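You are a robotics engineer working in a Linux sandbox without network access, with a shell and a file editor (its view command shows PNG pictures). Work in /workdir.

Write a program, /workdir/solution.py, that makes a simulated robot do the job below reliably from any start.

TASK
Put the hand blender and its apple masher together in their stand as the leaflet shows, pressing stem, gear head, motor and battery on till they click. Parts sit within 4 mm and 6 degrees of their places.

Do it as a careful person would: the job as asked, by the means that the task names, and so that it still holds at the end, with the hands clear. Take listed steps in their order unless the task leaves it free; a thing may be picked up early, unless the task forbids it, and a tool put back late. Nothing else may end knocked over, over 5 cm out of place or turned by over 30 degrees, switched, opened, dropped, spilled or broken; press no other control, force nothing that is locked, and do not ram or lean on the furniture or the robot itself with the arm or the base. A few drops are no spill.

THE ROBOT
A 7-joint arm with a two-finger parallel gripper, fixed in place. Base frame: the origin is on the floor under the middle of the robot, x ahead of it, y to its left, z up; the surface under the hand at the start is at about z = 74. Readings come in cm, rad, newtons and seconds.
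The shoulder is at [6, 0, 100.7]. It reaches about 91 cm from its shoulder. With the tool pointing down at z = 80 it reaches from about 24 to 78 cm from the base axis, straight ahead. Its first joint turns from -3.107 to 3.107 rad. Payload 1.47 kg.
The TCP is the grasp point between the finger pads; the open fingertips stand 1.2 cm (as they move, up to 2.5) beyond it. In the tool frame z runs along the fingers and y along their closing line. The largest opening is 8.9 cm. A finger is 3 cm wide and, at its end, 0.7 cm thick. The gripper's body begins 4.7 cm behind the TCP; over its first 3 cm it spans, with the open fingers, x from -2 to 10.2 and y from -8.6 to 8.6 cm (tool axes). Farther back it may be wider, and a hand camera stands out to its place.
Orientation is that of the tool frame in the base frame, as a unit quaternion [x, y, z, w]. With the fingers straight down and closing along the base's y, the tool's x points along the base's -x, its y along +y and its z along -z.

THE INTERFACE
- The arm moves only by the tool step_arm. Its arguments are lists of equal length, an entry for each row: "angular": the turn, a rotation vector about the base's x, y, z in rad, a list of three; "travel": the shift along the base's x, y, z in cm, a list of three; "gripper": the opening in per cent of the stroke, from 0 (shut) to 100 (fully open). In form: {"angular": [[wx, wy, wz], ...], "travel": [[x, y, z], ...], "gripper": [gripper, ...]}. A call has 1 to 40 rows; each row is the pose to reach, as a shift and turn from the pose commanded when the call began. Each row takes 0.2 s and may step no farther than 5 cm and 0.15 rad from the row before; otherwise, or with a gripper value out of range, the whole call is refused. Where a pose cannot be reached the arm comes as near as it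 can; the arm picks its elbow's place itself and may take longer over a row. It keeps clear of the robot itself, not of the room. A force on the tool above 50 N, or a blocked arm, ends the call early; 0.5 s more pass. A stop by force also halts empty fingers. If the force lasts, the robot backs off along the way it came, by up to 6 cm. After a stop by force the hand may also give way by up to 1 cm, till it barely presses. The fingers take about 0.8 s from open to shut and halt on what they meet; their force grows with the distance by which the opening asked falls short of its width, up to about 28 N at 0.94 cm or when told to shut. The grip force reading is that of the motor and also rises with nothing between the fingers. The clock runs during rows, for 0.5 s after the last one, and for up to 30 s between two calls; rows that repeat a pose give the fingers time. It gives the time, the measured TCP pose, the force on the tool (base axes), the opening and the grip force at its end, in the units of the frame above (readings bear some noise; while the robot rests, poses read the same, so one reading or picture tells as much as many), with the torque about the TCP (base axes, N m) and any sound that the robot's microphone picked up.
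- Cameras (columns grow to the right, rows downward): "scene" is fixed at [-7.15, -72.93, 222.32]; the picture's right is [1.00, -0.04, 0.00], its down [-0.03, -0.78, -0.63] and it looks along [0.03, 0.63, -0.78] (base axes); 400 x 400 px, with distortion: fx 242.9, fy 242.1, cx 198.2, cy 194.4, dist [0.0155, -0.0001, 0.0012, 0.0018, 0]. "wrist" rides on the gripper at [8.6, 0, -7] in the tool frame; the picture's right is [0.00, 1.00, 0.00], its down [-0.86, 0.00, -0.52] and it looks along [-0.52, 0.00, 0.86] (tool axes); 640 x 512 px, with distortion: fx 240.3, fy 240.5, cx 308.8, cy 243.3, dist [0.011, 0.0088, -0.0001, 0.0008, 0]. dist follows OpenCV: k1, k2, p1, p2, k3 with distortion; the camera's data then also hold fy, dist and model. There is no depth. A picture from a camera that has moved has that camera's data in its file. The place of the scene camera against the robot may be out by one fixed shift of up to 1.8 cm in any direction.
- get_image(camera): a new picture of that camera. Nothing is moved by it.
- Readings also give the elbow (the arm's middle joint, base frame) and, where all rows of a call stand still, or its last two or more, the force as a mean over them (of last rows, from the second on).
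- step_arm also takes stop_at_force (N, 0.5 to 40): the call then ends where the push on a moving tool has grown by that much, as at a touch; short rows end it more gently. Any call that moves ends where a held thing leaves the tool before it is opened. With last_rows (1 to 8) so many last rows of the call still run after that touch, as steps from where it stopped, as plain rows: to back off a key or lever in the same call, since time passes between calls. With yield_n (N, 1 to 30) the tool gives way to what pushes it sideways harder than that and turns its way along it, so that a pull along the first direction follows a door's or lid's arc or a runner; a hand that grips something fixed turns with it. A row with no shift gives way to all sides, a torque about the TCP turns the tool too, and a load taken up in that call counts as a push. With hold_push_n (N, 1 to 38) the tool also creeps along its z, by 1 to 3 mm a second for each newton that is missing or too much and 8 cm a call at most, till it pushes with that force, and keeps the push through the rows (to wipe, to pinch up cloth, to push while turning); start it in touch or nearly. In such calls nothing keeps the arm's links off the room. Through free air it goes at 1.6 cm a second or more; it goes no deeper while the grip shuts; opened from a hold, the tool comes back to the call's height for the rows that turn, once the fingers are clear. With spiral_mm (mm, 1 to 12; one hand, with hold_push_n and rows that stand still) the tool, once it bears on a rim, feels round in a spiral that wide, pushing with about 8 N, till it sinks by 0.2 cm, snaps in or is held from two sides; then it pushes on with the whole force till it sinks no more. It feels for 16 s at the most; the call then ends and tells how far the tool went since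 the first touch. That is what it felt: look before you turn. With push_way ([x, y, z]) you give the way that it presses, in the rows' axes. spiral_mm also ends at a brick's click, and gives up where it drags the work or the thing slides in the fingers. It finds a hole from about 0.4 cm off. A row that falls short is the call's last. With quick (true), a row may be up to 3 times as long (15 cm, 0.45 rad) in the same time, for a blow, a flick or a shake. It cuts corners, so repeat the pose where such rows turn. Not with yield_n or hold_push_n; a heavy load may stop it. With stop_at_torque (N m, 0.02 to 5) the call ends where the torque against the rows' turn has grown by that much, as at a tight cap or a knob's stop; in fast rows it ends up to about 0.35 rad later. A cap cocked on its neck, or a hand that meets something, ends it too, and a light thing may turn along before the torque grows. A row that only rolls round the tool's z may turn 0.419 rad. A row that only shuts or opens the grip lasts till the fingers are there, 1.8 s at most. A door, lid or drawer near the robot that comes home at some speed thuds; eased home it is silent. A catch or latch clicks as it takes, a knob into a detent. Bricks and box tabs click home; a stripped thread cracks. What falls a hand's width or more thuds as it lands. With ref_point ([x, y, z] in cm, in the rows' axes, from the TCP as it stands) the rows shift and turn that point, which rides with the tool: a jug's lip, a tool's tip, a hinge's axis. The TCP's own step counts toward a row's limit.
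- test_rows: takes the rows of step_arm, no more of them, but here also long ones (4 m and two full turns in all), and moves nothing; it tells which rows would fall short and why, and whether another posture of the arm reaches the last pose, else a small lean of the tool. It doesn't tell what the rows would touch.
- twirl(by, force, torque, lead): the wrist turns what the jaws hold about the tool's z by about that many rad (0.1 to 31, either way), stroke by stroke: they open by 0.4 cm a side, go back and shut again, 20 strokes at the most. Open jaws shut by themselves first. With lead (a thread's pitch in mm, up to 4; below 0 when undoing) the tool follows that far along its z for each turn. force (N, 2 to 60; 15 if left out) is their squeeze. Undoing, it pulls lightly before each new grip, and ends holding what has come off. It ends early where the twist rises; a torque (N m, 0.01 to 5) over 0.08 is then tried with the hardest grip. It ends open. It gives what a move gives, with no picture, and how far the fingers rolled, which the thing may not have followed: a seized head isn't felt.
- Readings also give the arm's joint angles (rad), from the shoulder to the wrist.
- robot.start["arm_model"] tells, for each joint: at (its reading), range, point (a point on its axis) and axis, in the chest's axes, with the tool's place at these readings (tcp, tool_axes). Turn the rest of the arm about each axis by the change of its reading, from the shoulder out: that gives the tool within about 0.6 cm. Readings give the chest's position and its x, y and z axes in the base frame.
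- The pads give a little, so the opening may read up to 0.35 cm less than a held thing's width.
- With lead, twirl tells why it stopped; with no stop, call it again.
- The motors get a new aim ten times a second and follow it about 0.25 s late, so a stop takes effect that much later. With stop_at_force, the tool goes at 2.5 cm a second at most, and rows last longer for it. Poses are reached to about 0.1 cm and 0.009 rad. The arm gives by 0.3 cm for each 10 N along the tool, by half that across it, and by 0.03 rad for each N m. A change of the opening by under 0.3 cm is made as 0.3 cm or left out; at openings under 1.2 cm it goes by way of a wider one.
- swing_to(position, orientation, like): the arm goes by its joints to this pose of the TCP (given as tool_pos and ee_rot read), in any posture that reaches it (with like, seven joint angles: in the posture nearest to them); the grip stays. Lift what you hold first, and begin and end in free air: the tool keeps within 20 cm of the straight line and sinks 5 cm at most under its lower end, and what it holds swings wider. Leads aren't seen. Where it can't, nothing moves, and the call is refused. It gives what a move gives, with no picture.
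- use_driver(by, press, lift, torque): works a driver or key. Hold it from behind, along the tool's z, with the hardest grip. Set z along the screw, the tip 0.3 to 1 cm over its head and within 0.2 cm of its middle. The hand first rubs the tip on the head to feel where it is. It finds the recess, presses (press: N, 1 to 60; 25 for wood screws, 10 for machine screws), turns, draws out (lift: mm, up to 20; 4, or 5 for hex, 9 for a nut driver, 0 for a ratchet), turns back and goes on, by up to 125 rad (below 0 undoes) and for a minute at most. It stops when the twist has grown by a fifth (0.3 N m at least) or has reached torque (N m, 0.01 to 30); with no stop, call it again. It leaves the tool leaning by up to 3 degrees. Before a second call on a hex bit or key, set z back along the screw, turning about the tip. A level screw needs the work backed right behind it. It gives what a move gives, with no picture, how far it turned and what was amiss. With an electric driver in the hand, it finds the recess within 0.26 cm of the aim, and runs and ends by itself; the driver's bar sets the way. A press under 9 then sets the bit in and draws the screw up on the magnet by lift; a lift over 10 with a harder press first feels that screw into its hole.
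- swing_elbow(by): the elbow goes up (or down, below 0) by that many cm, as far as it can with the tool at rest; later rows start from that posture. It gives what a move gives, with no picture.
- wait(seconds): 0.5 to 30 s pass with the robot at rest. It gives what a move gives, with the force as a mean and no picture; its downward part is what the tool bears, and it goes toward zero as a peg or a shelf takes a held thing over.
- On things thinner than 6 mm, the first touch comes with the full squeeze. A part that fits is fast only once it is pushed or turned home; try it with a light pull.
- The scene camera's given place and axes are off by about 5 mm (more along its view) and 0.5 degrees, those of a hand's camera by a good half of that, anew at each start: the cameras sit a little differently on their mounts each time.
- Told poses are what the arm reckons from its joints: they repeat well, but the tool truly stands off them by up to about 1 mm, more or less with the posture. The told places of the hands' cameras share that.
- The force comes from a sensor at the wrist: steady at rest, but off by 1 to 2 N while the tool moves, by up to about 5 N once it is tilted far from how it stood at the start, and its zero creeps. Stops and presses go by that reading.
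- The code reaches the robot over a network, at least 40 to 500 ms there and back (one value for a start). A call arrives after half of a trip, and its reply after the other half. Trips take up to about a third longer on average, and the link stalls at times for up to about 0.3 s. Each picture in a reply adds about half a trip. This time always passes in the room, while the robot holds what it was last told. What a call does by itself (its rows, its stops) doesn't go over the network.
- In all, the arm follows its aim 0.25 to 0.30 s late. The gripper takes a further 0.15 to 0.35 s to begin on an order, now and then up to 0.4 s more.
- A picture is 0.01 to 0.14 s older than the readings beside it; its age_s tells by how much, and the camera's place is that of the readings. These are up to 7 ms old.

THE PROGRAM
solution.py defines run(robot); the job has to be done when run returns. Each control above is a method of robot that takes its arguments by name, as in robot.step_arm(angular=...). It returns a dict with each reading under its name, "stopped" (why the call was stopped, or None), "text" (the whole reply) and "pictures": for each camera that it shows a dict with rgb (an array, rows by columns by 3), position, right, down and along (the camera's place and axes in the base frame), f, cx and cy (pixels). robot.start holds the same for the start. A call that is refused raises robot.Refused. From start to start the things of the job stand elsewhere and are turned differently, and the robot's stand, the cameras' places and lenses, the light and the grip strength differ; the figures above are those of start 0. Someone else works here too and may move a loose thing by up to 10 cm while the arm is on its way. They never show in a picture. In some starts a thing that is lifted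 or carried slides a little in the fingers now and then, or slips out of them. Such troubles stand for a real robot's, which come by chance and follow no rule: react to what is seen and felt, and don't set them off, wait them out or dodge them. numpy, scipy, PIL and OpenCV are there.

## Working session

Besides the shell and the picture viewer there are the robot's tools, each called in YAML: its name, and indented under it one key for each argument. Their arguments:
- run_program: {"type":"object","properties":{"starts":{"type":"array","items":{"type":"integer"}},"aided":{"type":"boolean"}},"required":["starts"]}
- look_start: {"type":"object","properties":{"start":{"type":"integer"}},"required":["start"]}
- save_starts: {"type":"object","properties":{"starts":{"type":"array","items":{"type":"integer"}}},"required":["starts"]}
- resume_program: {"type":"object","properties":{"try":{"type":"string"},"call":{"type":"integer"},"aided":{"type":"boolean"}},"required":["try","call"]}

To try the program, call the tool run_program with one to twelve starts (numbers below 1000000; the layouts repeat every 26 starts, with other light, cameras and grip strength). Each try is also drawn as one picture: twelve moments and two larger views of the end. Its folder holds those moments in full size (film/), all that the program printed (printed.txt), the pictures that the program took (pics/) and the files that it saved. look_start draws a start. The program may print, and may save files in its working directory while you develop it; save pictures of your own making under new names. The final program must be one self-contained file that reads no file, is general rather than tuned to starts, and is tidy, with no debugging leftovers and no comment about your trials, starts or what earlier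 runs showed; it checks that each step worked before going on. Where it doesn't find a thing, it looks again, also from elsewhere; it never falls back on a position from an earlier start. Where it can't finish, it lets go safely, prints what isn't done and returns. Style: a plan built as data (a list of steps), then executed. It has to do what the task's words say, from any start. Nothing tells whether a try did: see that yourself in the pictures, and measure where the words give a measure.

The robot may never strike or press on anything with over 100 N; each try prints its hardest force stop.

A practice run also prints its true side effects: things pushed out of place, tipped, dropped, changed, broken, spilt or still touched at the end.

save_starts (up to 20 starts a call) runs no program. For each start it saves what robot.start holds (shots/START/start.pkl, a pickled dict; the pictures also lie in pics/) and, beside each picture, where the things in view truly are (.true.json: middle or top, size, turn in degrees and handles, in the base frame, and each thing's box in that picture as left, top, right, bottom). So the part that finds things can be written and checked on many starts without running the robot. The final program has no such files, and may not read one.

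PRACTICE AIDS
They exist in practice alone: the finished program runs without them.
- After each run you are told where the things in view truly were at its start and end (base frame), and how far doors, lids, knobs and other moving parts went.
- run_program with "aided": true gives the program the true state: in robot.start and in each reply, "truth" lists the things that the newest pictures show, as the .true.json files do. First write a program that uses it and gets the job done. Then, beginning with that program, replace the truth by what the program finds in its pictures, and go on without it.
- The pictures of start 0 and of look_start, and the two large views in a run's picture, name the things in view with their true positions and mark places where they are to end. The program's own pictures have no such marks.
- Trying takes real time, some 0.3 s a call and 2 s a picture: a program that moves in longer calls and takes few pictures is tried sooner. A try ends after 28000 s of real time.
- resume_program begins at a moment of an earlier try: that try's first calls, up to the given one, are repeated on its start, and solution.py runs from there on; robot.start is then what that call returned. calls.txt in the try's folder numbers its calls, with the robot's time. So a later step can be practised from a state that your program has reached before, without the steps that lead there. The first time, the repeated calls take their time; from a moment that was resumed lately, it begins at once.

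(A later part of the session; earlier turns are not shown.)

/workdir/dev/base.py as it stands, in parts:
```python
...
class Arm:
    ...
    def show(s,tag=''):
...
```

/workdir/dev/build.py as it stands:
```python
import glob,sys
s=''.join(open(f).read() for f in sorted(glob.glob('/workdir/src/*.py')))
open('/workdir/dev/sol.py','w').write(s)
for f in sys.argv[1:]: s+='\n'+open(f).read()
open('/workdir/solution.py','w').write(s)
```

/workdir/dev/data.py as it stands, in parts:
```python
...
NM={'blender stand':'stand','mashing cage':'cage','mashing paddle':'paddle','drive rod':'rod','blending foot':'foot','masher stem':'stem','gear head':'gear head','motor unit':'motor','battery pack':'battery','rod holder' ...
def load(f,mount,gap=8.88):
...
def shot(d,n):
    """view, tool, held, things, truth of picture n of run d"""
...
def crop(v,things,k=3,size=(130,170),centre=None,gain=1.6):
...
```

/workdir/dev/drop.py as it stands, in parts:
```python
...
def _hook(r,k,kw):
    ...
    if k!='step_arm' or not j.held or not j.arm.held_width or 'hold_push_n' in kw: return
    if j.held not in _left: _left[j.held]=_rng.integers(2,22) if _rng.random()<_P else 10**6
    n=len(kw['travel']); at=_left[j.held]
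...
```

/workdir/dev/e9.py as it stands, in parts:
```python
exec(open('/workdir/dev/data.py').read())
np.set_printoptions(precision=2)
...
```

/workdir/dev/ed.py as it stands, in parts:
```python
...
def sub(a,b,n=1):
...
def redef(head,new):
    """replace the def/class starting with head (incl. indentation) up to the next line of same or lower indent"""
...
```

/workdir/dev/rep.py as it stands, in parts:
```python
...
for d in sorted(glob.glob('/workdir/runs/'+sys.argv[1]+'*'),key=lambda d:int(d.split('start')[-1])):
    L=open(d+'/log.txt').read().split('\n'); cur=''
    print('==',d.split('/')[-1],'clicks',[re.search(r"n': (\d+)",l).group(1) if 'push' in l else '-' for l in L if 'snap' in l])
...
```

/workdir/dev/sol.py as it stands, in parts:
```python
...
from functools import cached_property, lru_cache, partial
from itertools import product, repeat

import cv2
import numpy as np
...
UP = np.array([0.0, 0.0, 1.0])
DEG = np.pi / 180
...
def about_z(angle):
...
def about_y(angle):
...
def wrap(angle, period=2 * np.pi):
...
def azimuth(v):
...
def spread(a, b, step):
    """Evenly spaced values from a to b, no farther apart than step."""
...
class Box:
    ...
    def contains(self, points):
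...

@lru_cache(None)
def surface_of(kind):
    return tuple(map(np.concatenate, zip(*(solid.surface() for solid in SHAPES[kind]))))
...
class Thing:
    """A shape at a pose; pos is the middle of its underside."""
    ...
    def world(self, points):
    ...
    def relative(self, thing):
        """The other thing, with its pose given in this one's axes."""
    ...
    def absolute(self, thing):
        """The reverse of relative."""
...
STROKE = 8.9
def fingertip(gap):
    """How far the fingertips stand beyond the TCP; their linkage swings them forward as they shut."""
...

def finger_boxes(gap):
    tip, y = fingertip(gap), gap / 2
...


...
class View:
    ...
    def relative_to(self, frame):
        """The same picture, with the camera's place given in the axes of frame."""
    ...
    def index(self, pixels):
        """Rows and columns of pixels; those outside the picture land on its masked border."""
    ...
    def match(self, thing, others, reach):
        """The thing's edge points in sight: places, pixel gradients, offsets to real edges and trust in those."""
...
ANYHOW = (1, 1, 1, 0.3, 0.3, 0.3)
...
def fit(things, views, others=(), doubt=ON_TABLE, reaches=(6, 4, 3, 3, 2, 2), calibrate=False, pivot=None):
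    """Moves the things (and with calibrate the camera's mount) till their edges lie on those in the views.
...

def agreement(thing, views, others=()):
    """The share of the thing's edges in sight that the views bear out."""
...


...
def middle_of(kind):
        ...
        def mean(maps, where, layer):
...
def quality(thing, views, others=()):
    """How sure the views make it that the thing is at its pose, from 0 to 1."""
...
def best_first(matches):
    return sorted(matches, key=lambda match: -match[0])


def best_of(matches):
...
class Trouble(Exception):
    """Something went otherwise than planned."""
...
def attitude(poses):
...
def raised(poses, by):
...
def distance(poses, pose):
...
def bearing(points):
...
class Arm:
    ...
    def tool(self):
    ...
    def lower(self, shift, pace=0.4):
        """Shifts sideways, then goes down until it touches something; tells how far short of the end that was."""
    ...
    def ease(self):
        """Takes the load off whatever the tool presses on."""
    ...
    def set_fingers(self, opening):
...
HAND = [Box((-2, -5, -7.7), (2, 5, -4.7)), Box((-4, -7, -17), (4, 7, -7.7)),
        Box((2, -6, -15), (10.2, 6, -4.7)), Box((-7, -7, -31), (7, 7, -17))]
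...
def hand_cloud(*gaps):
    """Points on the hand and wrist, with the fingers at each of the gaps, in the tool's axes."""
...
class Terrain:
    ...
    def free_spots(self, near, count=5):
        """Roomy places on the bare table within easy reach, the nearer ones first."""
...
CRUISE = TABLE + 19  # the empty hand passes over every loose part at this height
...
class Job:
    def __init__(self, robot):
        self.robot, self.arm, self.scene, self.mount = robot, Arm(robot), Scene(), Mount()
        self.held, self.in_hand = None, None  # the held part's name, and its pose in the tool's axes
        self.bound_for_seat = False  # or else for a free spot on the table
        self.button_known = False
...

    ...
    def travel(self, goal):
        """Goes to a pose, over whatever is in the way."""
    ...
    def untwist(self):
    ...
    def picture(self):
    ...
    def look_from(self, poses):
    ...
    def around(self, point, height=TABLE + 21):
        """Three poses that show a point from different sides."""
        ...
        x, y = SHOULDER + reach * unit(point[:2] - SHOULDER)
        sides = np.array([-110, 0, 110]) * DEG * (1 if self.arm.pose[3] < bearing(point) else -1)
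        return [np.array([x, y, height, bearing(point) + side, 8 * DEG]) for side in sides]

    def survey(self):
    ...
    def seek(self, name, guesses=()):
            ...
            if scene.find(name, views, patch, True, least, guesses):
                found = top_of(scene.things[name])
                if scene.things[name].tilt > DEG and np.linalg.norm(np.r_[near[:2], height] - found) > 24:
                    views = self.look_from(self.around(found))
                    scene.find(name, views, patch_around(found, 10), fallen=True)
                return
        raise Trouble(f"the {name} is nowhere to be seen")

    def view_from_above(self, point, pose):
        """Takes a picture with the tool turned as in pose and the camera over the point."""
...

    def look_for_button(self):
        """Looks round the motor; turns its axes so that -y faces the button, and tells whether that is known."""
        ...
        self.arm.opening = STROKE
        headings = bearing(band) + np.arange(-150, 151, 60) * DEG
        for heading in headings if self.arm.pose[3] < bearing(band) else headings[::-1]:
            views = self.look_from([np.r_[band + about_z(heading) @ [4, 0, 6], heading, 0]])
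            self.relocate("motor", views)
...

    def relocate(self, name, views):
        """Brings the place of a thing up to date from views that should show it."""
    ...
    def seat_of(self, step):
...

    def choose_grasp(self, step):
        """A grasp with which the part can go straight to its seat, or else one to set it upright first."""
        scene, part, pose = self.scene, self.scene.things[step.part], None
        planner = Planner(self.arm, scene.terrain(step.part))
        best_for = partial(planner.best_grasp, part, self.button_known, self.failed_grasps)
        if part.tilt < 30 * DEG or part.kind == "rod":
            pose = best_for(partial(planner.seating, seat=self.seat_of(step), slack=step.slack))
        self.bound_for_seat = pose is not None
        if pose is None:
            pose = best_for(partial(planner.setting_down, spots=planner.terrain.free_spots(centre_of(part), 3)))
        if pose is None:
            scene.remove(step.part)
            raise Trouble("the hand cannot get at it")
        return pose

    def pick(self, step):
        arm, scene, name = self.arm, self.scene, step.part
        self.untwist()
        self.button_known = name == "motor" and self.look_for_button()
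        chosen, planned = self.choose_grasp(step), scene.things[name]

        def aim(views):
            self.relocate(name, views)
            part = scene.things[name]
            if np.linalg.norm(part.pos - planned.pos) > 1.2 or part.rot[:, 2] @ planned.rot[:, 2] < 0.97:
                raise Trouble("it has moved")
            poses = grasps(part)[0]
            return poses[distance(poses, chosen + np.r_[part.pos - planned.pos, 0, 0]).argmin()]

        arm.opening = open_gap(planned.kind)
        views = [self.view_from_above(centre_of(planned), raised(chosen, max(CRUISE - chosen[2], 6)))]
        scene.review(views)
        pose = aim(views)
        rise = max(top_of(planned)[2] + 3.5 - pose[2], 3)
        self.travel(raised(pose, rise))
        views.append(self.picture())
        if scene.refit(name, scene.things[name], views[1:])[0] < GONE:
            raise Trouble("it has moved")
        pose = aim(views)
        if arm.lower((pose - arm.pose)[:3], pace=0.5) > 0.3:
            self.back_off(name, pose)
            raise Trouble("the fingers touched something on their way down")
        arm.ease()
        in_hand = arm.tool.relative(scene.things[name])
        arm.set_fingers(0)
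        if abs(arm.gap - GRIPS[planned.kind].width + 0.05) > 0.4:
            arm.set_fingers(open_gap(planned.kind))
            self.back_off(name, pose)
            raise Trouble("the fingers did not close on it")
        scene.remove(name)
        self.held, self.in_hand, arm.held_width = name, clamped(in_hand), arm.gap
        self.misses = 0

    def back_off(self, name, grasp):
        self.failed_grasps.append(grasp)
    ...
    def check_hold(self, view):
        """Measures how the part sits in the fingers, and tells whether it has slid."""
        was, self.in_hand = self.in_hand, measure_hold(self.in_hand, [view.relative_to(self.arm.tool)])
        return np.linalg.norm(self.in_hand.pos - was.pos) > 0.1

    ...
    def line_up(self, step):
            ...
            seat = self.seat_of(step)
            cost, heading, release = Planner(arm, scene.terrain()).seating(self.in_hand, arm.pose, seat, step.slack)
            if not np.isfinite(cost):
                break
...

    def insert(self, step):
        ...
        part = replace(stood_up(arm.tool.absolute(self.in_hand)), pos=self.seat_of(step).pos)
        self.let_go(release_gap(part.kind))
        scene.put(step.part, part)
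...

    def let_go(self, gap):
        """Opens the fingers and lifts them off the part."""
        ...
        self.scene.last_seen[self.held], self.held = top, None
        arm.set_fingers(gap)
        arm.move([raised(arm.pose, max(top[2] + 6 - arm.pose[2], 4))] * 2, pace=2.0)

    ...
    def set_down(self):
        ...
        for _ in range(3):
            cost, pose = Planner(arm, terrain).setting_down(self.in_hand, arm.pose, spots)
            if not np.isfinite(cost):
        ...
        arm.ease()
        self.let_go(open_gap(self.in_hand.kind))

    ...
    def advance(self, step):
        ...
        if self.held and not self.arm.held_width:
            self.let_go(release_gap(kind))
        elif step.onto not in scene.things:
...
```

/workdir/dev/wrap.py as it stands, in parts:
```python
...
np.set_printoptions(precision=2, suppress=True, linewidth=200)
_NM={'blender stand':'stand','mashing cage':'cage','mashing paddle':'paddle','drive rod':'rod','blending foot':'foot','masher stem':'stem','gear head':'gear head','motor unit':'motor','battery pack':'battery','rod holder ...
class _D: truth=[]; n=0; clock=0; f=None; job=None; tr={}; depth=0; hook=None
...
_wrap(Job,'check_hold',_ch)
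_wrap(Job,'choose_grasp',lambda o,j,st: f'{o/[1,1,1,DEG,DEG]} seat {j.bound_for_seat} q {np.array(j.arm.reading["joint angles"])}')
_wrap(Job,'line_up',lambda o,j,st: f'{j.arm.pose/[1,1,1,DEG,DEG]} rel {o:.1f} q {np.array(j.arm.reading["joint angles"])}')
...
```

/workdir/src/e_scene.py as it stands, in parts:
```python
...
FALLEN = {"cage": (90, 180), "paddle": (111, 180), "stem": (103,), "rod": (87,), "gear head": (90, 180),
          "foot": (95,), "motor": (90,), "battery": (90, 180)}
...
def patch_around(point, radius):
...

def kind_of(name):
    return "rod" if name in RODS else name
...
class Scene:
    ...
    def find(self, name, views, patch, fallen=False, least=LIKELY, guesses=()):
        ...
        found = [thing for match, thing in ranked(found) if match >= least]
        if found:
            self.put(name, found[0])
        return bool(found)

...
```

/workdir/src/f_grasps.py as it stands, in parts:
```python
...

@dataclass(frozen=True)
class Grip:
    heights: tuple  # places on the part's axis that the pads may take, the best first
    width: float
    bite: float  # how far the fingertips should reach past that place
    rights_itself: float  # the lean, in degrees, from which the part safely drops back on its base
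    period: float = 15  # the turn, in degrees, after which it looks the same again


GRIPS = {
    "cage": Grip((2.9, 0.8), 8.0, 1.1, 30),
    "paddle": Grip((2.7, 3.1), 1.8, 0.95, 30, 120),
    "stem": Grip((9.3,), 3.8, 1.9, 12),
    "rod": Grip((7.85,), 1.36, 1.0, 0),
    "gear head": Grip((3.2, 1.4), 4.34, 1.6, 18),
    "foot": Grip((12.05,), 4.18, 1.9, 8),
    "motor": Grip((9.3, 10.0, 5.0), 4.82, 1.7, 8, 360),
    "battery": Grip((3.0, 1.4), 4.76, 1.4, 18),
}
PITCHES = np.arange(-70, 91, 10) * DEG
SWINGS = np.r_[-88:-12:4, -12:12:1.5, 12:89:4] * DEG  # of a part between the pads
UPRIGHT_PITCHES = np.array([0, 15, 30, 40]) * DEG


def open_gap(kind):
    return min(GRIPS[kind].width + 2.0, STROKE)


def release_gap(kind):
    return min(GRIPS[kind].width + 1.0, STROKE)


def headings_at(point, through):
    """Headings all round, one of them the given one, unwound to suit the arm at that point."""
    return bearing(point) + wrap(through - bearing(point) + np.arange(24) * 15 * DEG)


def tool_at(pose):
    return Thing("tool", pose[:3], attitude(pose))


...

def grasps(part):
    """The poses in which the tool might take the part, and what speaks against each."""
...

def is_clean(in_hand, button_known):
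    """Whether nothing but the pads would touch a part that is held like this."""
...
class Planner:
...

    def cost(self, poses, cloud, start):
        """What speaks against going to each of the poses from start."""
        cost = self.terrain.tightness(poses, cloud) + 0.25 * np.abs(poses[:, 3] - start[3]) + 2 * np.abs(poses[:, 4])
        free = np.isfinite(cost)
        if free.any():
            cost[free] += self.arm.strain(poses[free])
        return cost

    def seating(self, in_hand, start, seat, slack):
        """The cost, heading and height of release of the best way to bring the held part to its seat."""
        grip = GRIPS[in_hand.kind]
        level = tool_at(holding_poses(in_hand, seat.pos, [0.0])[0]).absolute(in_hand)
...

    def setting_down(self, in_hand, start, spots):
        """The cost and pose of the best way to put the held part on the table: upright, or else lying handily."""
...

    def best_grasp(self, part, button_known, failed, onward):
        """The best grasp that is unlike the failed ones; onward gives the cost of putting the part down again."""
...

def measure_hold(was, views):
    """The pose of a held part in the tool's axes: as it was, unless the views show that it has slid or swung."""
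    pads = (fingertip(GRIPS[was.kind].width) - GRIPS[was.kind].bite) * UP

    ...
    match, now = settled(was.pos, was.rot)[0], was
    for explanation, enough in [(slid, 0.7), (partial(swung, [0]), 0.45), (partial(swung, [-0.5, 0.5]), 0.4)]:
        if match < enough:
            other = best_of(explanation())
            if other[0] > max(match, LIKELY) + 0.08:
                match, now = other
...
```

```bash
cd /workdir && python3 dev/rep.py 016 'find.* v[369] |choose.*False|SLID|spiral|left the' | awk '!/^  .? ?[0-9]/' | uniq -f 3 | cut -c1-175 | awk '{k=$1 $4 $5; c[k]++; if(c[k]<=3 || /==/) print; if(/==/) delete c}'; cat > dev/show.py <<'EOF'
exec(open('/workdir/dev/data.py').read())
# show.py run:name[:n] ... : the pictures of the last (or given) seek, with the found pose
ims=[]
for a in sys.argv[1:]:
    d,name,*n=a.split(':'); d='runs/'+d; A=pickle.load(open(d+'/tr.pkl','rb')); K=sorted(A)
    n=int(n[0]) if n else [int(l.split()[0]) for l in open(d+'/log.txt') if 'find '+name+' v3' in l][-1]
    S=[shot(d,k) for k in K[K.index(n)-2:K.index(n)+1]]; V=[s[0] for s in S]
    sc=Scene(); sc.things=S[-1][3]; sc.things.pop(name,None)
    ok=sc.find(name,V,patch_around(S[-1][1].pos,20),True); t=sc.things[name]; print(ok,t.pos,t.rot[:,2],quality(t,V,sc.others(name)))
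    ims.append(np.hstack([crop(v,[t],2,(170,200),gain=1.3) for v in V]))
Image.fromarray(np.vstack(ims)).save('/tmp/a.png')
EOF
python3 dev/show.py 016_start16:cage 016_start17:stem
```

```text
== 016_start16 clicks []
  ins:cage  30 84.3 . step_ {} [52.56, 10.14, 80.71] F [-.3, .2, .1] gap 8.88 FORCED the held thing left the tool 
  see:cage  38 100.2 find cage v3 q .83 [52.81 10.26 79.7 ] ax [-.15 .04 -.99] err [-.06 .02 4.5 ] tilt 171.4/9 [3.4s]
  pic:cage  38 100.2 choose_grasp [52.91 10.23 79.3 -13.95 -30. ] seat False q [-.53 .12 .84 1.99 -.24 1.14 2.11] [12.2s]
  see:cage  57 161.2 find cage v3 q .82 [49.63 -10.92 77.98] ax [-.28 -.96 .01] err [-.08 -.04 -.01] tilt 89.6/90 [3.1s]
  pic:cage  57 161.2 choose_grasp [48.71 -14.02 78.29 73.59 50. ] seat False q [-.47 -. .13 2.09 .14 1.12 -2.04] [11.1s]
  set:cage  67 200.0 check_hold SLID q .65 [2.12 .06 2.89] -41.0 | fit q .67 d [.02 .03 -.02] -41.0 | err [-.06 .02 .17] tilt 1.2/180 
  set:cage  69 203.9 check_hold SLID q .82 [2.34 .05 3.02] -42.2 | fit q .82 d [.01 .01 -.01] -42.2 | err [-.09 -.02 -.15] tilt 1.3/179 
  see:cage  80 229.1 find cage v3 q .85 [47.09 -7.47 77.54] ax [.01 -. -1. ] err [-. .02 -.06] tilt 179.5/180 [3.2s]
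== 016_start17 clicks []
  ins:cage  30 77.7 . step_ {} [45.05, -7.68, 82.43] F [.0, -.1, .0] gap 8.83 FORCED the held thing left the tool 
  see:cage  38 92.2 find cage v3 q .69 [45.02 -7.73 75.37] ax [. -. 1.] err [-.08 -.03 -.03] tilt .0/0 [3.4s]
  ins:paddle  48 120.0 . step_ {} [45.45, -7.83, 85.01] F [.0, -.1, -.1] gap 2.93 FORCED the held thing left the tool 
  see:paddle  56 134.3 find paddle v3 q .71 [44.31 -5.75 78.16] ax [.03 -.69 .72] err [-.03 .48 .59] tilt 43.8/45 yaw 22/-94.0 [5.2s]
  pic:paddle  56 134.3 choose_grasp [44.44 -8.42 81.85 -87.22 -20. ] seat False q [-.73 -.2 .58 2.27 -.03 1.09 1.96] [2.2s]
  see:paddle  75 176.9 find paddle v3 q .75 [44.47 8.23 74. ] ax [-. . 1.] err [-.05 -.05 -. ] tilt .0/0 yaw 21/-99.0 [5.2s]
  ins:stem  99 229.6 . step_ {} [41.82, -8.37, 92.64] F [-.1, -.1, .0] gap 4.88 FORCED the held thing left the tool 
  see:stem 107 245.9 find stem v3 q .68 [37.86 -8.9 78.09] ax [-.81 -.57 .11] err [-.1 -.06 .02] tilt 83.7/84 [3.9s]
  see:stem 113 263.0 find stem v3 q .71 [37.88 -8.89 78.08] ax [-.81 -.57 .12] err [-.08 -.04 .04] tilt 83.3/84 [3.7s]
  see:stem 119 279.2 find stem v3 q .72 [37.88 -8.89 78.08] ax [-.81 -.57 .12] err [-.08 -.05 .04] tilt 83.3/84 [3.9s]
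== 016_start18 clicks ['28', '18', '28', '18']
  ins:paddle  48 121.3 . step_ {} [62.52, 13.05, 84.86] F [-.1, .0, .1] gap 3.0 FORCED the held thing left the tool 
  see:paddle  56 138.8 find paddle v3 q .75 [63.17 9.96 74. ] ax [-. . 1.] err [-.06 -.1 . ] tilt .0/0 yaw -12/-12.0 [5.4s]
  ins:paddle  66 167.8 check_hold SLID q .39 [-.2 .01 4.12] 4.5 | fit q .39 d [.01 .01 -.02] 4.4 | err [.03 .13 .21] tilt 4.6/0 yaw -9/-12.0 [.8s]
  ins:stem  84 206.3 . step_ {} [75.4, 15.99, 89.72] F [-.4, .0, -.2] gap 4.96 FORCED the held thing left the tool 
  see:stem  92 223.7 find stem v3 q .86 [75.54 16.03 78.52] ax [-. -. 1.] err [-.06 -.07 .02] tilt .0/0 [4.4s]
  ins:foot 146 347.7 . step_ {} [51.72, 35.85, 99.08] F [-.4, .0, .4] gap .64 row 7: the held thing left the tool; the commande 
  see:foot 154 363.3 find foot v3 q .53 [54.92 34.84 76.65] ax [.48 -.87 -.04] err [-.05 .03 -.14] tilt 92.4/94 [4.4s]
  see:foot 160 381.9 find foot v3 q .54 [54.89 34.89 77.13] ax [.48 -.87 -.08] err [-.09 .09 .09] tilt 94.3/94 [4.4s]
  pic:foot 160 381.9 choose_grasp [60.79 24.2 77.33 -61.13 -10. ] seat False q [1.05 .58 -.69 1.42 .23 1.29 1.79] [1.4s]
  set:foot 168 403.4 . step_ {} [60.76, 24.16, 91.97] F [.1, .4, .0] gap 5.36 FORCED the held thing left the tool 
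  see:foot 176 418.8 find foot v3 q .58 [55.03 36.25 77.16] ax [.3 -.95 -.08] err [-.15 .1 .16] tilt 94.8/95 [3.6s]
  pic:foot 176 418.8 choose_grasp [59.01 23.62 77.18 107.49 50. ] seat False q [.51 .49 -.08 1.29 .17 1.43 -2.02] [3.0s]
  ins:motor 243 577.2 . step_ {} [55.36, 26.91, 85.66] F [-.9, .2, -.1] gap 6.01 FORCED the held thing left the tool 
  see:motor 251 593.4 find motor v3 q .67 [54.19 27.04 74. ] ax [. -. 1.] err [-.01 -.06 . ] tilt .0/0 yaw 19/-116.0 [3.6s]
  ins:batter 286 674.8 . step_ {} [62.81, 20.03, 95.76] F [-.2, .6, .3] gap 5.96 FORCED the held thing left the tool 
  see:batter 294 692.7 find battery v3 q .77 [61.24 17.31 76.13] ax [-.11 -.99 .02] err [-.12 -.23 -.22] tilt 88.9/90 [3.1s]
  pic:batter 296 703.3 choose_grasp [60.89 14.02 77.03 -96.18 -20. ] seat False q [.35 -.17 -.01 1.73 -. 1.58 1.92] [3.6s]
  set:batter 304 722.0 check_hold SLID q .39 [-3.65 -.13 2.13] 69.2 | fit q .37 d [-. .02 -. ] 69.2 | err [.17 .85 -.11] tilt 89.4/90 
  set:batter 306 727.6 check_hold SLID q .44 [-2.85 .06 1.71] 69.1 | fit q .43 d [-.01 .01 .01] 69.0 | err [-.09 .06 .07] tilt .6/1 
  see:batter 317 751.4 find battery v3 q .55 [55.77 20.36 74. ] ax [-. . 1.] err [-.03 -.04 -. ] tilt .0/0 [4.0s]
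== 016_start19 clicks ['28', '18', '28', '18']
  ins:cage  28 82.1 . step_ {} [46.97, -11.99, 81.55] F [-.2, .3, -.2] gap 8.89 FORCED the held thing left the tool 
  see:cage  36 98.2 find cage v3 q .82 [47.01 -14.46 74. ] ax [-. -. 1.] err [.01 .04 . ] tilt .0/0 [3.3s]
  ins:foot 126 307.2 . step_ {'hold_push_n': 8, 'spiral_mm': 3} [50.75, 1.56, 87.93] F [-.7, .2, .5] gap 3.95 row 10: it sank and bears again, or is held from {'went': [-.16, 
  ins:motor 157 376.7 . step_ {} [48.29, 17.77, 105.0] F [-.5, .1, -.1] gap 6.03 FORCED the held thing left the tool 
  see:motor 165 394.4 find motor v3 q .77 [46.89 22.39 76.13] ax [-.22 .98 .02] err [-.06 .26 -.17] tilt 89.1/90 yaw 13/13.0 [4.3s]
  see:motor 171 414.4 find motor v3 q .78 [46.92 22.3 76.4 ] ax [-.22 .98 .01] err [-.03 .17 .03] tilt 89.7/90 yaw 13/13.0 [4.6s]
  pic:motor 173 422.6 choose_grasp [44.81 31.77 76.83 -77.19 50. ] seat False q [.51 .06 .1 2.19 -.01 .9 2.58] [9.0s]
  see:motor 192 475.9 find motor v3 q .73 [44.79 31.03 74.02] ax [. -. 1.] err [-.01 .03 .02] tilt .0/0 yaw 5/82.0 [4.3s]
  ins:motor 210 525.2 check_hold SLID q .75 [. -.03 9.59] .4 | fit q .75 d [-. -. .] .4 | err [.08 .09 .33] tilt .6/0 yaw -82/-82.0 
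True [47.08  -7.471 77.55 ] [ 0.005 -0.001 -1.   ] 0.8602449006012292
True [37.885 -8.873 78.068] [-0.814 -0.569  0.117] 0.7009536721907214
```

View /tmp/a.png

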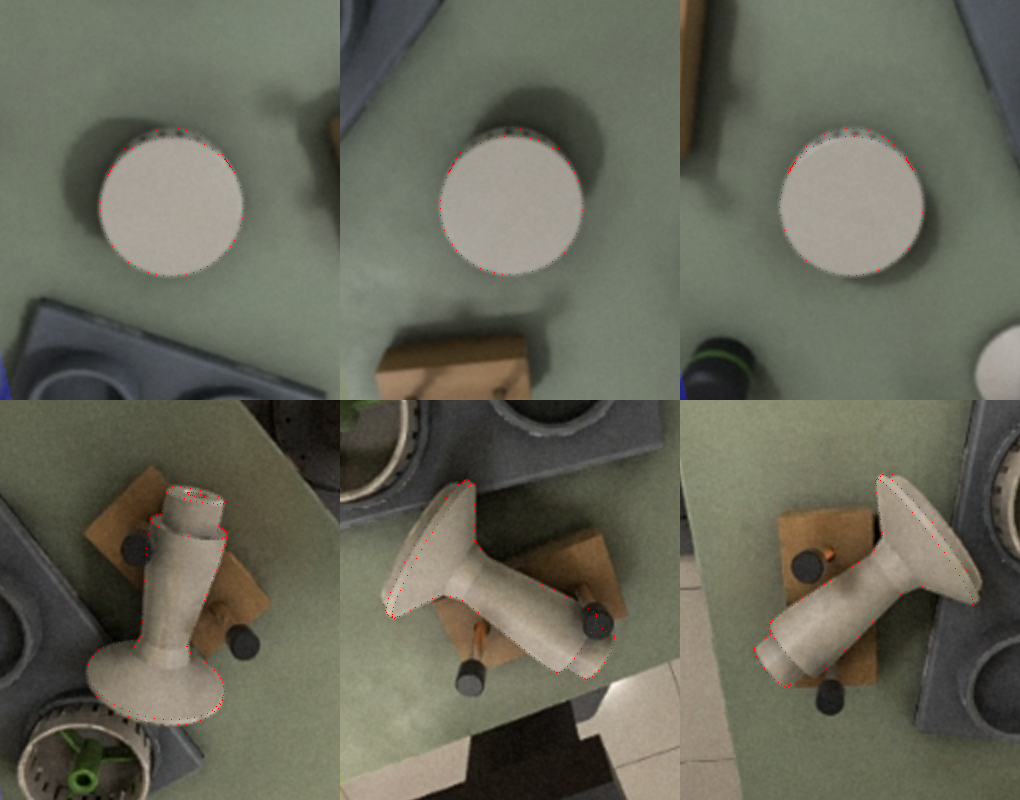

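```bash
cd /workdir && cat > /tmp/p10.py <<'EOF'
exec(open('/workdir/dev/ed.py').read())
s=open('/workdir/src/f_grasps.py').read()
a=s.index('@dataclass(frozen=True)\nclass Grip'); b=s.index('def headings_at(')
s=s[:a]+'''@dataclass(frozen=True)
class Grip:
    height: float  # the place on the part's axis that the pads take
    width: float
    bite: float  # how far the fingertips should reach past that place
    cost: float = 0.0
    firm: bool = True  # whether it serves to seat the part, or only to move it

    def gap(self, play):
        return min(self.width + play, STROKE)


GRIPS = {
    "cage": [Grip(2.9, 8.0, 1.1), Grip(1.8, 8.0, 1.1, 2), Grip(0.8, 8.0, 1.1, 2)],
    "paddle": [Grip(2.7, 1.8, 0.95), Grip(3.1, 1.8, 0.95, 2), Grip(0.7, 5.3, 0.5, 20, False)],
    "stem": [Grip(9.3, 3.8, 1.9), Grip(5.5, 3.25, 1.5, 15, False), Grip(0.8, 8.0, 1.1, 25, False)],
    "rod": [Grip(7.85, 1.36, 1.0), Grip(4.5, 0.66, 0.4, 20, False), Grip(1.5, 0.66, 0.4, 25, False)],
    "gear head": [Grip(3.2, 4.34, 1.6), Grip(1.4, 4.34, 1.6, 2)],
    "foot": [Grip(12.05, 4.18, 1.9), Grip(5.6, 2.35, 1.5, 15, False), Grip(0.8, 6.0, 1.5, 25, False)],
    "motor": [Grip(9.3, 4.82, 1.7), Grip(10.2, 4.82, 1.7, 2), Grip(5.0, 4.82, 1.7, 2), Grip(2.0, 4.82, 1.7, 15, False)],
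    "battery": [Grip(3.0, 4.76, 1.4), Grip(1.4, 4.76, 1.4, 2)],
}
AMPLE_PLAY, TIGHT_PLAY = 2.0, 1.0  # of the open fingers round a part
# The leans, in degrees, from which the parts safely drop back on their bases.
RIGHTS_ITSELF = {"cage": 30, "paddle": 30, "stem": 12, "gear head": 18, "foot": 8, "motor": 8, "battery": 18}
# The turns, in degrees, after which the parts that are not round look the same again.
PERIODS = {"paddle": 120, "motor": 360}
PITCHES, UPRIGHT_PITCHES = np.arange(-70, 91, 10) * DEG, np.array([0, 15, 30, 40]) * DEG
SWINGS = np.r_[-88:-12:4, -12:12:1.5, 12:89:4] * DEG  # of a part between the pads


@dataclass(frozen=True)
class Grasp:
    grip: Grip
    pose: np.ndarray
    opening: float
    for_seat: bool  # or else to set the part down elsewhere first


'''+s[b:]
open('/workdir/src/f_grasps.py','w').write(s)
redef('def grasps(','''
def grasp_poses(part, grip):
    """The poses in which the tool might take the part, and what speaks against each."""
    if np.sin(part.tilt) < np.sin(8 * DEG):
        headings = headings_at(part.pos, bearing(part.pos) + 7 * DEG)
    else:
        headings = headings_at(part.pos, azimuth(part.rot[:, 2]))[::12]
    pitches = UPRIGHT_PITCHES if part.tilt < 8 * DEG else PITCHES
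    share, heading, pitch = np.array(list(product((1, 0.65, 0.4), headings, pitches))).T
    poses = np.c_[np.tile(part.world(grip.height * UP), (len(share), 1)), heading, pitch]
    poses[:, :3] -= attitude(poses)[:, :, 2] * (fingertip(grip.width) - share * grip.bite)[:, None]
    return poses, grip.cost + 8 * (1 - share)
''')
redef('def is_clean(','''
def is_clean(in_hand, grip, button_known):
    """Whether nothing but the pads would touch a part that is held like this."""
    points = in_hand.world(untouchable(in_hand.kind, button_known))
    boxes = HAND + finger_boxes(grip.gap(0.3)) + finger_boxes(grip.gap(AMPLE_PLAY))
    return not any(box.contains(points + shift * UP).any() for box in boxes for shift in (0, -0.2))
''')
sub("def finger_boxes(gap):","@lru_cache(None)\ndef finger_boxes(gap):")
redef('    def seating(','''
    def seating(self, in_hand, grip, start, seat, slack):
        """The cost, heading and height of release of the best way to bring the held part to its seat."""
        level = tool_at(holding_poses(in_hand, seat.pos, [0.0])[0]).absolute(in_hand)
        as_shown = azimuth(seat.rot[:, 0]) - azimuth(level.rot[:, 0])
        headings = headings_at(seat.pos, as_shown)
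        poses = holding_poses(in_hand, seat.pos, headings)
        unlike = np.abs(wrap(headings - as_shown, PERIODS.get(in_hand.kind, 1) * DEG)) > DEG
        cloud = hand_cloud(grip.width, grip.gap(TIGHT_PLAY))
        options = []
        for height in spread(0, slack, 0.6):
            cost = self.cost(raised(poses, height), cloud, start) + 4 * unlike + 3 * height
            options += zip(cost, headings, repeat(height))
        return min(options)
''')
redef('    def setting_down(','''
    def setting_down(self, in_hand, grip, start, spots):
        """The cost and pose of the best way to put the held part on the table: upright, or else lying handily."""
        kind, poses, penalties = in_hand.kind, [], []
        leans = {FALLEN[kind][0]: 25, 55: 60, **({0: 0, RIGHTS_ITSELF[kind]: 4} if kind in RIGHTS_ITSELF else {})}
        for (rank, spot), (lean, penalty), side in product(enumerate(spots), leans.items(), (1, -1)):
            headings, rot = headings_at(spot, bearing(spot))[::2], about_y(side * lean * DEG)
            shift = np.r_[-(rot @ middle_of(kind))[:2], -(surface_of(kind)[0] @ rot[2]).min() if lean else 0]
            poses.append(holding_poses(in_hand, spot + about_z(headings) @ shift, headings, side * lean * DEG))
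            lengthwise = np.abs(np.cos(headings - bearing(spot))) * (lean > 45)
            penalties.append(penalty + 0.3 * rank + 5 * lengthwise)
        poses = np.vstack(poses)
        cost = self.cost(poses, hand_cloud(grip.width, grip.gap(AMPLE_PLAY)), start) + np.concatenate(penalties)
        return cost.min(), poses[cost.argmin()]
''')
redef('    def cost(','''
    def cost(self, poses, cloud, start):
        """What speaks against going to each of the poses from start."""
        cost = 0.25 * np.abs(poses[:, 3] - start[3]) + 2 * np.abs(poses[:, 4])
        cost[(poses[:, 4] < PITCHES[0]) | (poses[:, 4] > PITCHES[-1])] = np.inf
        for measure in (partial(self.terrain.tightness, cloud=cloud), self.arm.strain):
            left = np.isfinite(cost)
            if left.any():
                cost[left] += measure(poses[left])
        return cost
''')
redef('    def best_grasp(','''
    def best_grasp(self, part, button_known, failed, onward, for_seat):
        """The best grasp that is unlike the failed ones; onward gives the cost of putting the part down again."""
        candidates, options = [], []
        for grip in (grip for grip in GRIPS[part.kind] if grip.firm or not for_seat):
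            poses, cost = grasp_poses(part, grip)
            cost = cost + sum(6 * np.exp(-(distance(poses, pose) / 5) ** 2) for pose in failed)
            gaps = np.array([grip.gap(AMPLE_PLAY), grip.gap(TIGHT_PLAY)])
            costs = np.array([self.cost(poses, hand_cloud(grip.width, gap), self.arm.pose) for gap in gaps]).T + [0, 4]
            candidates += zip(cost + costs.min(1), repeat(grip), poses, gaps[costs.argmin(1)])
        for cost, grip, pose, gap in sorted(candidates, key=itemgetter(0)):
            if cost >= min(map(itemgetter(0), options), default=np.inf) or len(options) > 60:
                break
            in_hand = tool_at(pose).relative(part)
            total = cost + onward(in_hand, grip, pose)[0] if is_clean(in_hand, grip, button_known) else np.inf
            if np.isfinite(total):
                options.append((total, Grasp(grip, pose, gap, for_seat)))
        return min(options, key=itemgetter(0))[1] if options else None
''')
sub("from itertools import product, repeat\n","from itertools import product, repeat\nfrom operator import itemgetter\n")
sub("return sorted(matches, key=lambda match: -match[0])","return sorted(matches, key=itemgetter(0), reverse=True)")
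sub("def measure_hold(was, views):","def measure_hold(was, grip, views):")
sub("pads = (fingertip(GRIPS[was.kind].width) - GRIPS[was.kind].bite) * UP","pads = (fingertip(grip.width) - grip.bite) * UP")
sub('''    for explanation, enough in [(slid, 0.7), (partial(swung, [0]), 0.45), (partial(swung, [-0.5, 0.5]), 0.4)]:
        if match < enough:
            other = best_of(explanation())
            if other[0] > max(match, LIKELY) + 0.08:''','''    for explain, enough, margin in [(slid, 0.7, 0.08), (partial(swung, [0]), 0.5, 0.13),
                                    (partial(swung, [-0.8, -0.4, 0.4, 0.8]), 0.4, 0.15)]:
        if match < enough:
            other = best_of(explain())
            if other[0] > max(match + margin, 0.4):''')
sub("measure_hold(self.in_hand, [view.relative_to(self.arm.tool)])","measure_hold(self.in_hand, self.grip, [view.relative_to(self.arm.tool)])")
redef('    def choose_grasp(','''
    def choose_grasp(self, step):
        """A grasp with which the part can go straight to its seat, or else one to set it upright first."""
        scene, part, grasp = self.scene, self.scene.things[step.part], None
        planner = Planner(self.arm, scene.terrain(step.part))
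        best_for = partial(planner.best_grasp, part, self.button_known, self.failed_grasps)
        if part.tilt < 30 * DEG or part.kind == "rod":
            grasp = best_for(partial(planner.seating, seat=self.seat_of(step), slack=step.slack), True)
        if not grasp:
            grasp = best_for(partial(planner.setting_down, spots=planner.terrain.free_spots(centre_of(part), 3)), False)
        if not grasp:
            scene.remove(step.part)
            raise Trouble("the hand cannot get at it")
        return grasp
''')
redef('    def pick(','''
    def pick(self, step):
        """Looks at the part from above and from close by, then takes it."""
        arm, scene, name = self.arm, self.scene, step.part
        self.untwist()
        self.button_known = name == "motor" and self.look_for_button()
        grasp, planned = self.choose_grasp(step), scene.things[name]

        def aim(views):
            self.relocate(name, views)
            part = scene.things[name]
            if np.linalg.norm(part.pos - planned.pos) > 1.2 or part.rot[:, 2] @ planned.rot[:, 2] < 0.97:
                raise Trouble("it has moved")
            poses = grasp_poses(part, grasp.grip)[0]
            return poses[distance(poses, grasp.pose + np.r_[part.pos - planned.pos, 0, 0]).argmin()]

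        arm.opening = grasp.opening
        views = [self.view_from_above(centre_of(planned), raised(grasp.pose, max(CRUISE - grasp.pose[2], 6)))]
        scene.review(views)
        pose = aim(views)
        self.travel(raised(pose, max(top_of(planned)[2] + 3.5 - pose[2], 3)))
        views.append(self.picture())
        if scene.refit(name, scene.things[name], views[1:])[0] < GONE:
            raise Trouble("it has moved")
        pose = aim(views)
        if arm.lower((pose - arm.pose)[:3], pace=0.5) > 0.3:
            self.back_off(name, pose)
            raise Trouble("the fingers touched something on their way down")
        arm.ease()
        in_hand = arm.tool.relative(scene.things[name])
        arm.set_fingers(0)
        if abs(arm.gap - grasp.grip.width + 0.05) > (0.4 if grasp.grip.firm else 0.3 * grasp.grip.width):
            arm.set_fingers(grasp.opening)
            self.back_off(name, pose)
            raise Trouble("the fingers did not close on it")
        scene.remove(name)
        self.held, self.grip, self.in_hand, arm.held_width = name, grasp.grip, clamped(in_hand), arm.gap
        self.bound_for_seat, self.misses = grasp.for_seat, 0
''')
sub("        self.held, self.in_hand = None, None  # the held part's name, and its pose in the tool's axes\n","        self.held = self.grip = self.in_hand = None  # the held part's name, its grip and its pose in the tool's axes\n")
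sub('''            cost, heading, release = Planner(arm, scene.terrain()).seating(self.in_hand, arm.pose, seat, step.slack)
''','''            planner = Planner(arm, scene.terrain())
            cost, heading, release = planner.seating(self.in_hand, self.grip, arm.pose, seat, step.slack)
''')
sub("setting_down(self.in_hand, arm.pose, spots)","setting_down(self.in_hand, self.grip, arm.pose, spots)")
sub("self.let_go(release_gap(part.kind))","self.let_go(TIGHT_PLAY)")
sub("self.let_go(release_gap(kind))","self.let_go(TIGHT_PLAY)")
sub("self.let_go(open_gap(self.in_hand.kind))","self.let_go(AMPLE_PLAY)")
sub("def let_go(self, gap):","def let_go(self, play):")
sub("        arm.set_fingers(gap)\n","        arm.set_fingers(self.grip.gap(play))\n")
sub("""f'{o/[1,1,1,DEG,DEG]} seat {j.bound_for_seat}""","""f'{o.pose/[1,1,1,DEG,DEG]} h {o.grip.height} o {o.opening:.1f} seat {o.for_seat}""")
redef('def agreement(','''
def edge_hits(thing, views, others=()):
    """For each of the thing's edge points in sight, how well the views bear it out, from 0 to 1."""
    found = [match for match in (view.match(thing, others, 3) for view in views) if match]
    return np.concatenate([[]] + [trust * np.exp(-(offset / 1.5) ** 4) for _, _, offset, trust in found])


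def agreement(thing, views, others=()):
    hits = edge_hits(thing, views, others)
    return hits.sum() / (10 + len(hits))
''')
EOF
python3 /tmp/p10.py; python3 dev/build.py dev/wrap.py dev/drop.py; python3 dev/lint.py
cat > /tmp/v3.py <<'EOF'
exec(open('/workdir/dev/data.py').read())
def flipped(t):
    rot=t.rot@about_y(np.pi); return Thing(t.kind,centre_of(t)-rot@middle_of(t.kind),rot)
for d in sorted(glob.glob('runs/01[356]*')):
    A=pickle.load(open(d+'/tr.pkl','rb')); K=sorted(A); c=0
    for l in open(d+'/log.txt'):
        for name in('cage','battery','gear head'):
            if 'find '+name+' v3 q' in l and c<5:
                n=int(l.split()[0]); c+=1
                S=[shot(d,k) for k in K[K.index(n)-2:K.index(n)+1]]; V=[s[0] for s in S]
                sc=Scene(); sc.things=S[-1][3]; sc.things.pop(name,None); O=sc.others(name)
                sc.find(name,V,patch_around(S[-1][1].pos,20),True); t=sc.things[name]; o=''
                for x in(replace(t),flipped(t)):
                    fit([x],V,O,ANYHOW,(3,2,2,2)); h=edge_hits(x,V,O); o+=f' | tilt {x.tilt/DEG:.0f} n {len(h)} a {h.mean():.2f} e.3 {(h-.3).sum():.0f} e.4 {(h-.4).sum():.0f}'
                print(d[5:],n,name,[x['tilt'] for x in S[-1][4] if NM.get(x['name'])==name],o)
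EOF
python3 /tmp/v3.py
```

```text
undefined set() unused set() long [] 1595
013_start3 35 cage [29]  | tilt 152 n 308 a 0.95 e.3 200 e.4 169 | tilt 28 n 536 a 0.78 e.3 256 e.4 202
013_start3 49 cage [34]  | tilt 146 n 308 a 0.97 e.3 208 e.4 177 | tilt 34 n 537 a 0.78 e.3 257 e.4 203
013_start3 59 cage [34]  | tilt 147 n 308 a 0.98 e.3 209 e.4 179 | tilt 34 n 536 a 0.78 e.3 260 e.4 206
013_start3 75 cage [34]  | tilt 147 n 309 a 0.97 e.3 206 e.4 175 | tilt 33 n 537 a 0.77 e.3 254 e.4 200
015_start14 95 gear head [0]  | tilt 1 n 408 a 0.89 e.3 239 e.4 198 | tilt 179 n 244 a 0.80 e.3 121 e.4 96
015_start15 39 cage [21]  | tilt 21 n 537 a 0.81 e.3 273 e.4 220 | tilt 159 n 308 a 0.91 e.3 188 e.4 158
016_start16 38 cage [9]  | tilt 169 n 285 a 0.92 e.3 176 e.4 147 | tilt 9 n 490 a 0.76 e.3 227 e.4 178
016_start16 57 cage [90]  | tilt 90 n 340 a 0.86 e.3 190 e.4 156 | tilt 90 n 340 a 0.85 e.3 185 e.4 151
016_start16 80 cage [180]  | tilt 180 n 294 a 0.94 e.3 189 e.4 159 | tilt 0 n 522 a 0.57 e.3 141 e.4 89
016_start16 86 cage [180]  | tilt 180 n 294 a 0.95 e.3 190 e.4 160 | tilt 0 n 522 a 0.57 e.3 143 e.4 91
016_start16 92 cage [180]  | tilt 180 n 294 a 0.96 e.3 194 e.4 165 | tilt 0 n 522 a 0.58 e.3 148 e.4 96
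016_start17 38 cage [0]  | tilt 0 n 517 a 0.84 e.3 277 e.4 225 | tilt 180 n 294 a 0.91 e.3 180 e.4 151
016_start18 294 battery [90]  | tilt 89 n 394 a 0.88 e.3 227 e.4 188 | tilt 90 n 365 a 0.85 e.3 201 e.4 164
016_start18 317 battery [0]  | tilt 0 n 429 a 0.70 e.3 173 e.4 130 | tilt 179 n 363 a 0.73 e.3 157 e.4 121
016_start19 36 cage [0]  | tilt 0 n 522 a 0.85 e.3 289 e.4 237 | tilt 180 n 294 a 0.90 e.3 177 e.4 147
```

```bash
cd /workdir && cat > /tmp/p11.py <<'EOF'
exec(open('/workdir/dev/ed.py').read())
sub('''        if found:
            self.put(name, found[0])
''','''        if found:
            self.put(name, right_way_round(found[0], views, others) if fallen and kind in FALLEN else found[0])
''')
sub('''def kind_of(name):''','''def right_way_round(part, views, others):
    """Of a part and the same turned end for end, the one that explains more of the edges in the views."""
    rot = part.rot @ about_y(np.pi) @ about_z(np.pi)
    twins = [replace(part), Thing(part.kind, centre_of(part) - rot @ middle_of(part.kind), rot)]
    for twin in twins:
        fit([twin], views, others, ANYHOW, reaches=(4, 3, 3, 2, 2, 2))
    best = max(twins, key=lambda twin: (edge_hits(twin, views, others) - 0.3).sum())
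    return stood_up(best) if best.tilt < 3 * DEG else best


def kind_of(name):''')
sub('''                found = top_of(scene.things[name])
                if scene.things[name].tilt > DEG and np.linalg.norm(np.r_[near[:2], height] - found) > 24:
                    views = self.look_from(self.around(found))
                    scene.find(name, views, patch_around(found, 10), fallen=True)
                return
''','''                if scene.things[name].tilt > 45 * DEG:
                    self.look_at_both_ends(name)
                return
''')
sub('''    def view_from_above(''','''    def look_at_both_ends(self, name):
        """Makes sure of the pose of a part that has fallen over."""
        top, axis = top_of(self.scene.things[name]), azimuth(self.scene.things[name].rot[:, 2])
        end = bearing(top) + wrap(axis - bearing(top) + np.pi / 2, np.pi) - np.pi / 2
        headings = self.nearest_first(end + np.array([0, 90, 180]) * DEG)
        views = self.look_from([np.r_[top + about_z(heading) @ [3, 0, 12], heading, 0] for heading in headings])
        self.scene.find(name, views, patch_around(top, 10), fallen=True)

    def view_from_above(''')
sub('''        sides = np.array([-110, 0, 110]) * DEG * (1 if self.arm.pose[3] < bearing(point) else -1)
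        return [np.array([x, y, height, bearing(point) + side, 8 * DEG]) for side in sides]
''','''        headings = self.nearest_first(bearing(point) + np.array([-110, 0, 110]) * DEG)
        return [np.array([x, y, height, heading, 8 * DEG]) for heading in headings]

    def nearest_first(self, headings):
        """A rising sequence of headings, begun at the end that is nearer to the hand's own."""
        return headings if self.arm.pose[3] < headings.mean() else headings[::-1]
''')
sub('''        headings = bearing(band) + np.arange(-150, 151, 60) * DEG
        for heading in headings if self.arm.pose[3] < bearing(band) else headings[::-1]:
''','''        for heading in self.nearest_first(bearing(band) + np.arange(-150, 151, 60) * DEG):
''')
sub('''Grip(5.0, 4.82, 1.7, 2), Grip(2.0, 4.82, 1.7, 15, False)],''','''Grip(5, 4.82, 1.7, 2), Grip(2, 4.82, 1.7, 15, False)],''')
sub('''            grasp = best_for(partial(planner.setting_down, spots=planner.terrain.free_spots(centre_of(part), 3)), False)
''','''            spots = planner.terrain.free_spots(centre_of(part), 3)
            grasp = best_for(partial(planner.setting_down, spots=spots), False)
''')
EOF
python3 /tmp/p11.py; sed -i "s/_P=.6/_P=dict(cage=1,paddle=.7,stem=1,rod=1,foot=.3,motor=0,battery=0)/; s/_rng.random()<_P /_rng.random()<_P.get(j.in_hand.kind,.7) /" dev/drop.py; python3 dev/build.py dev/wrap.py dev/drop.py; python3 dev/lint.py; cat > dev/r.sh <<'EOF'
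python3 /workdir/dev/rep.py $1 'find.* v[369] |choose.*False|SLID|spiral|!! [^i]|!! it [^s]|NOT F|Error' | awk '!/^  .? ?[0-9]/' | sed 's/ q \[.*\] \[/ [/; s/yaw [-0-9]*\/[-0-9.]*//; s/| fit q[^|]*//' | cut -c1-150 | awk '{k=$1 $4 $5; c[k]++; if(c[k]<=4 || /==/) print; if(/==/) delete c}'
EOF
```

```text
undefined set() unused set() long [] 1615
```

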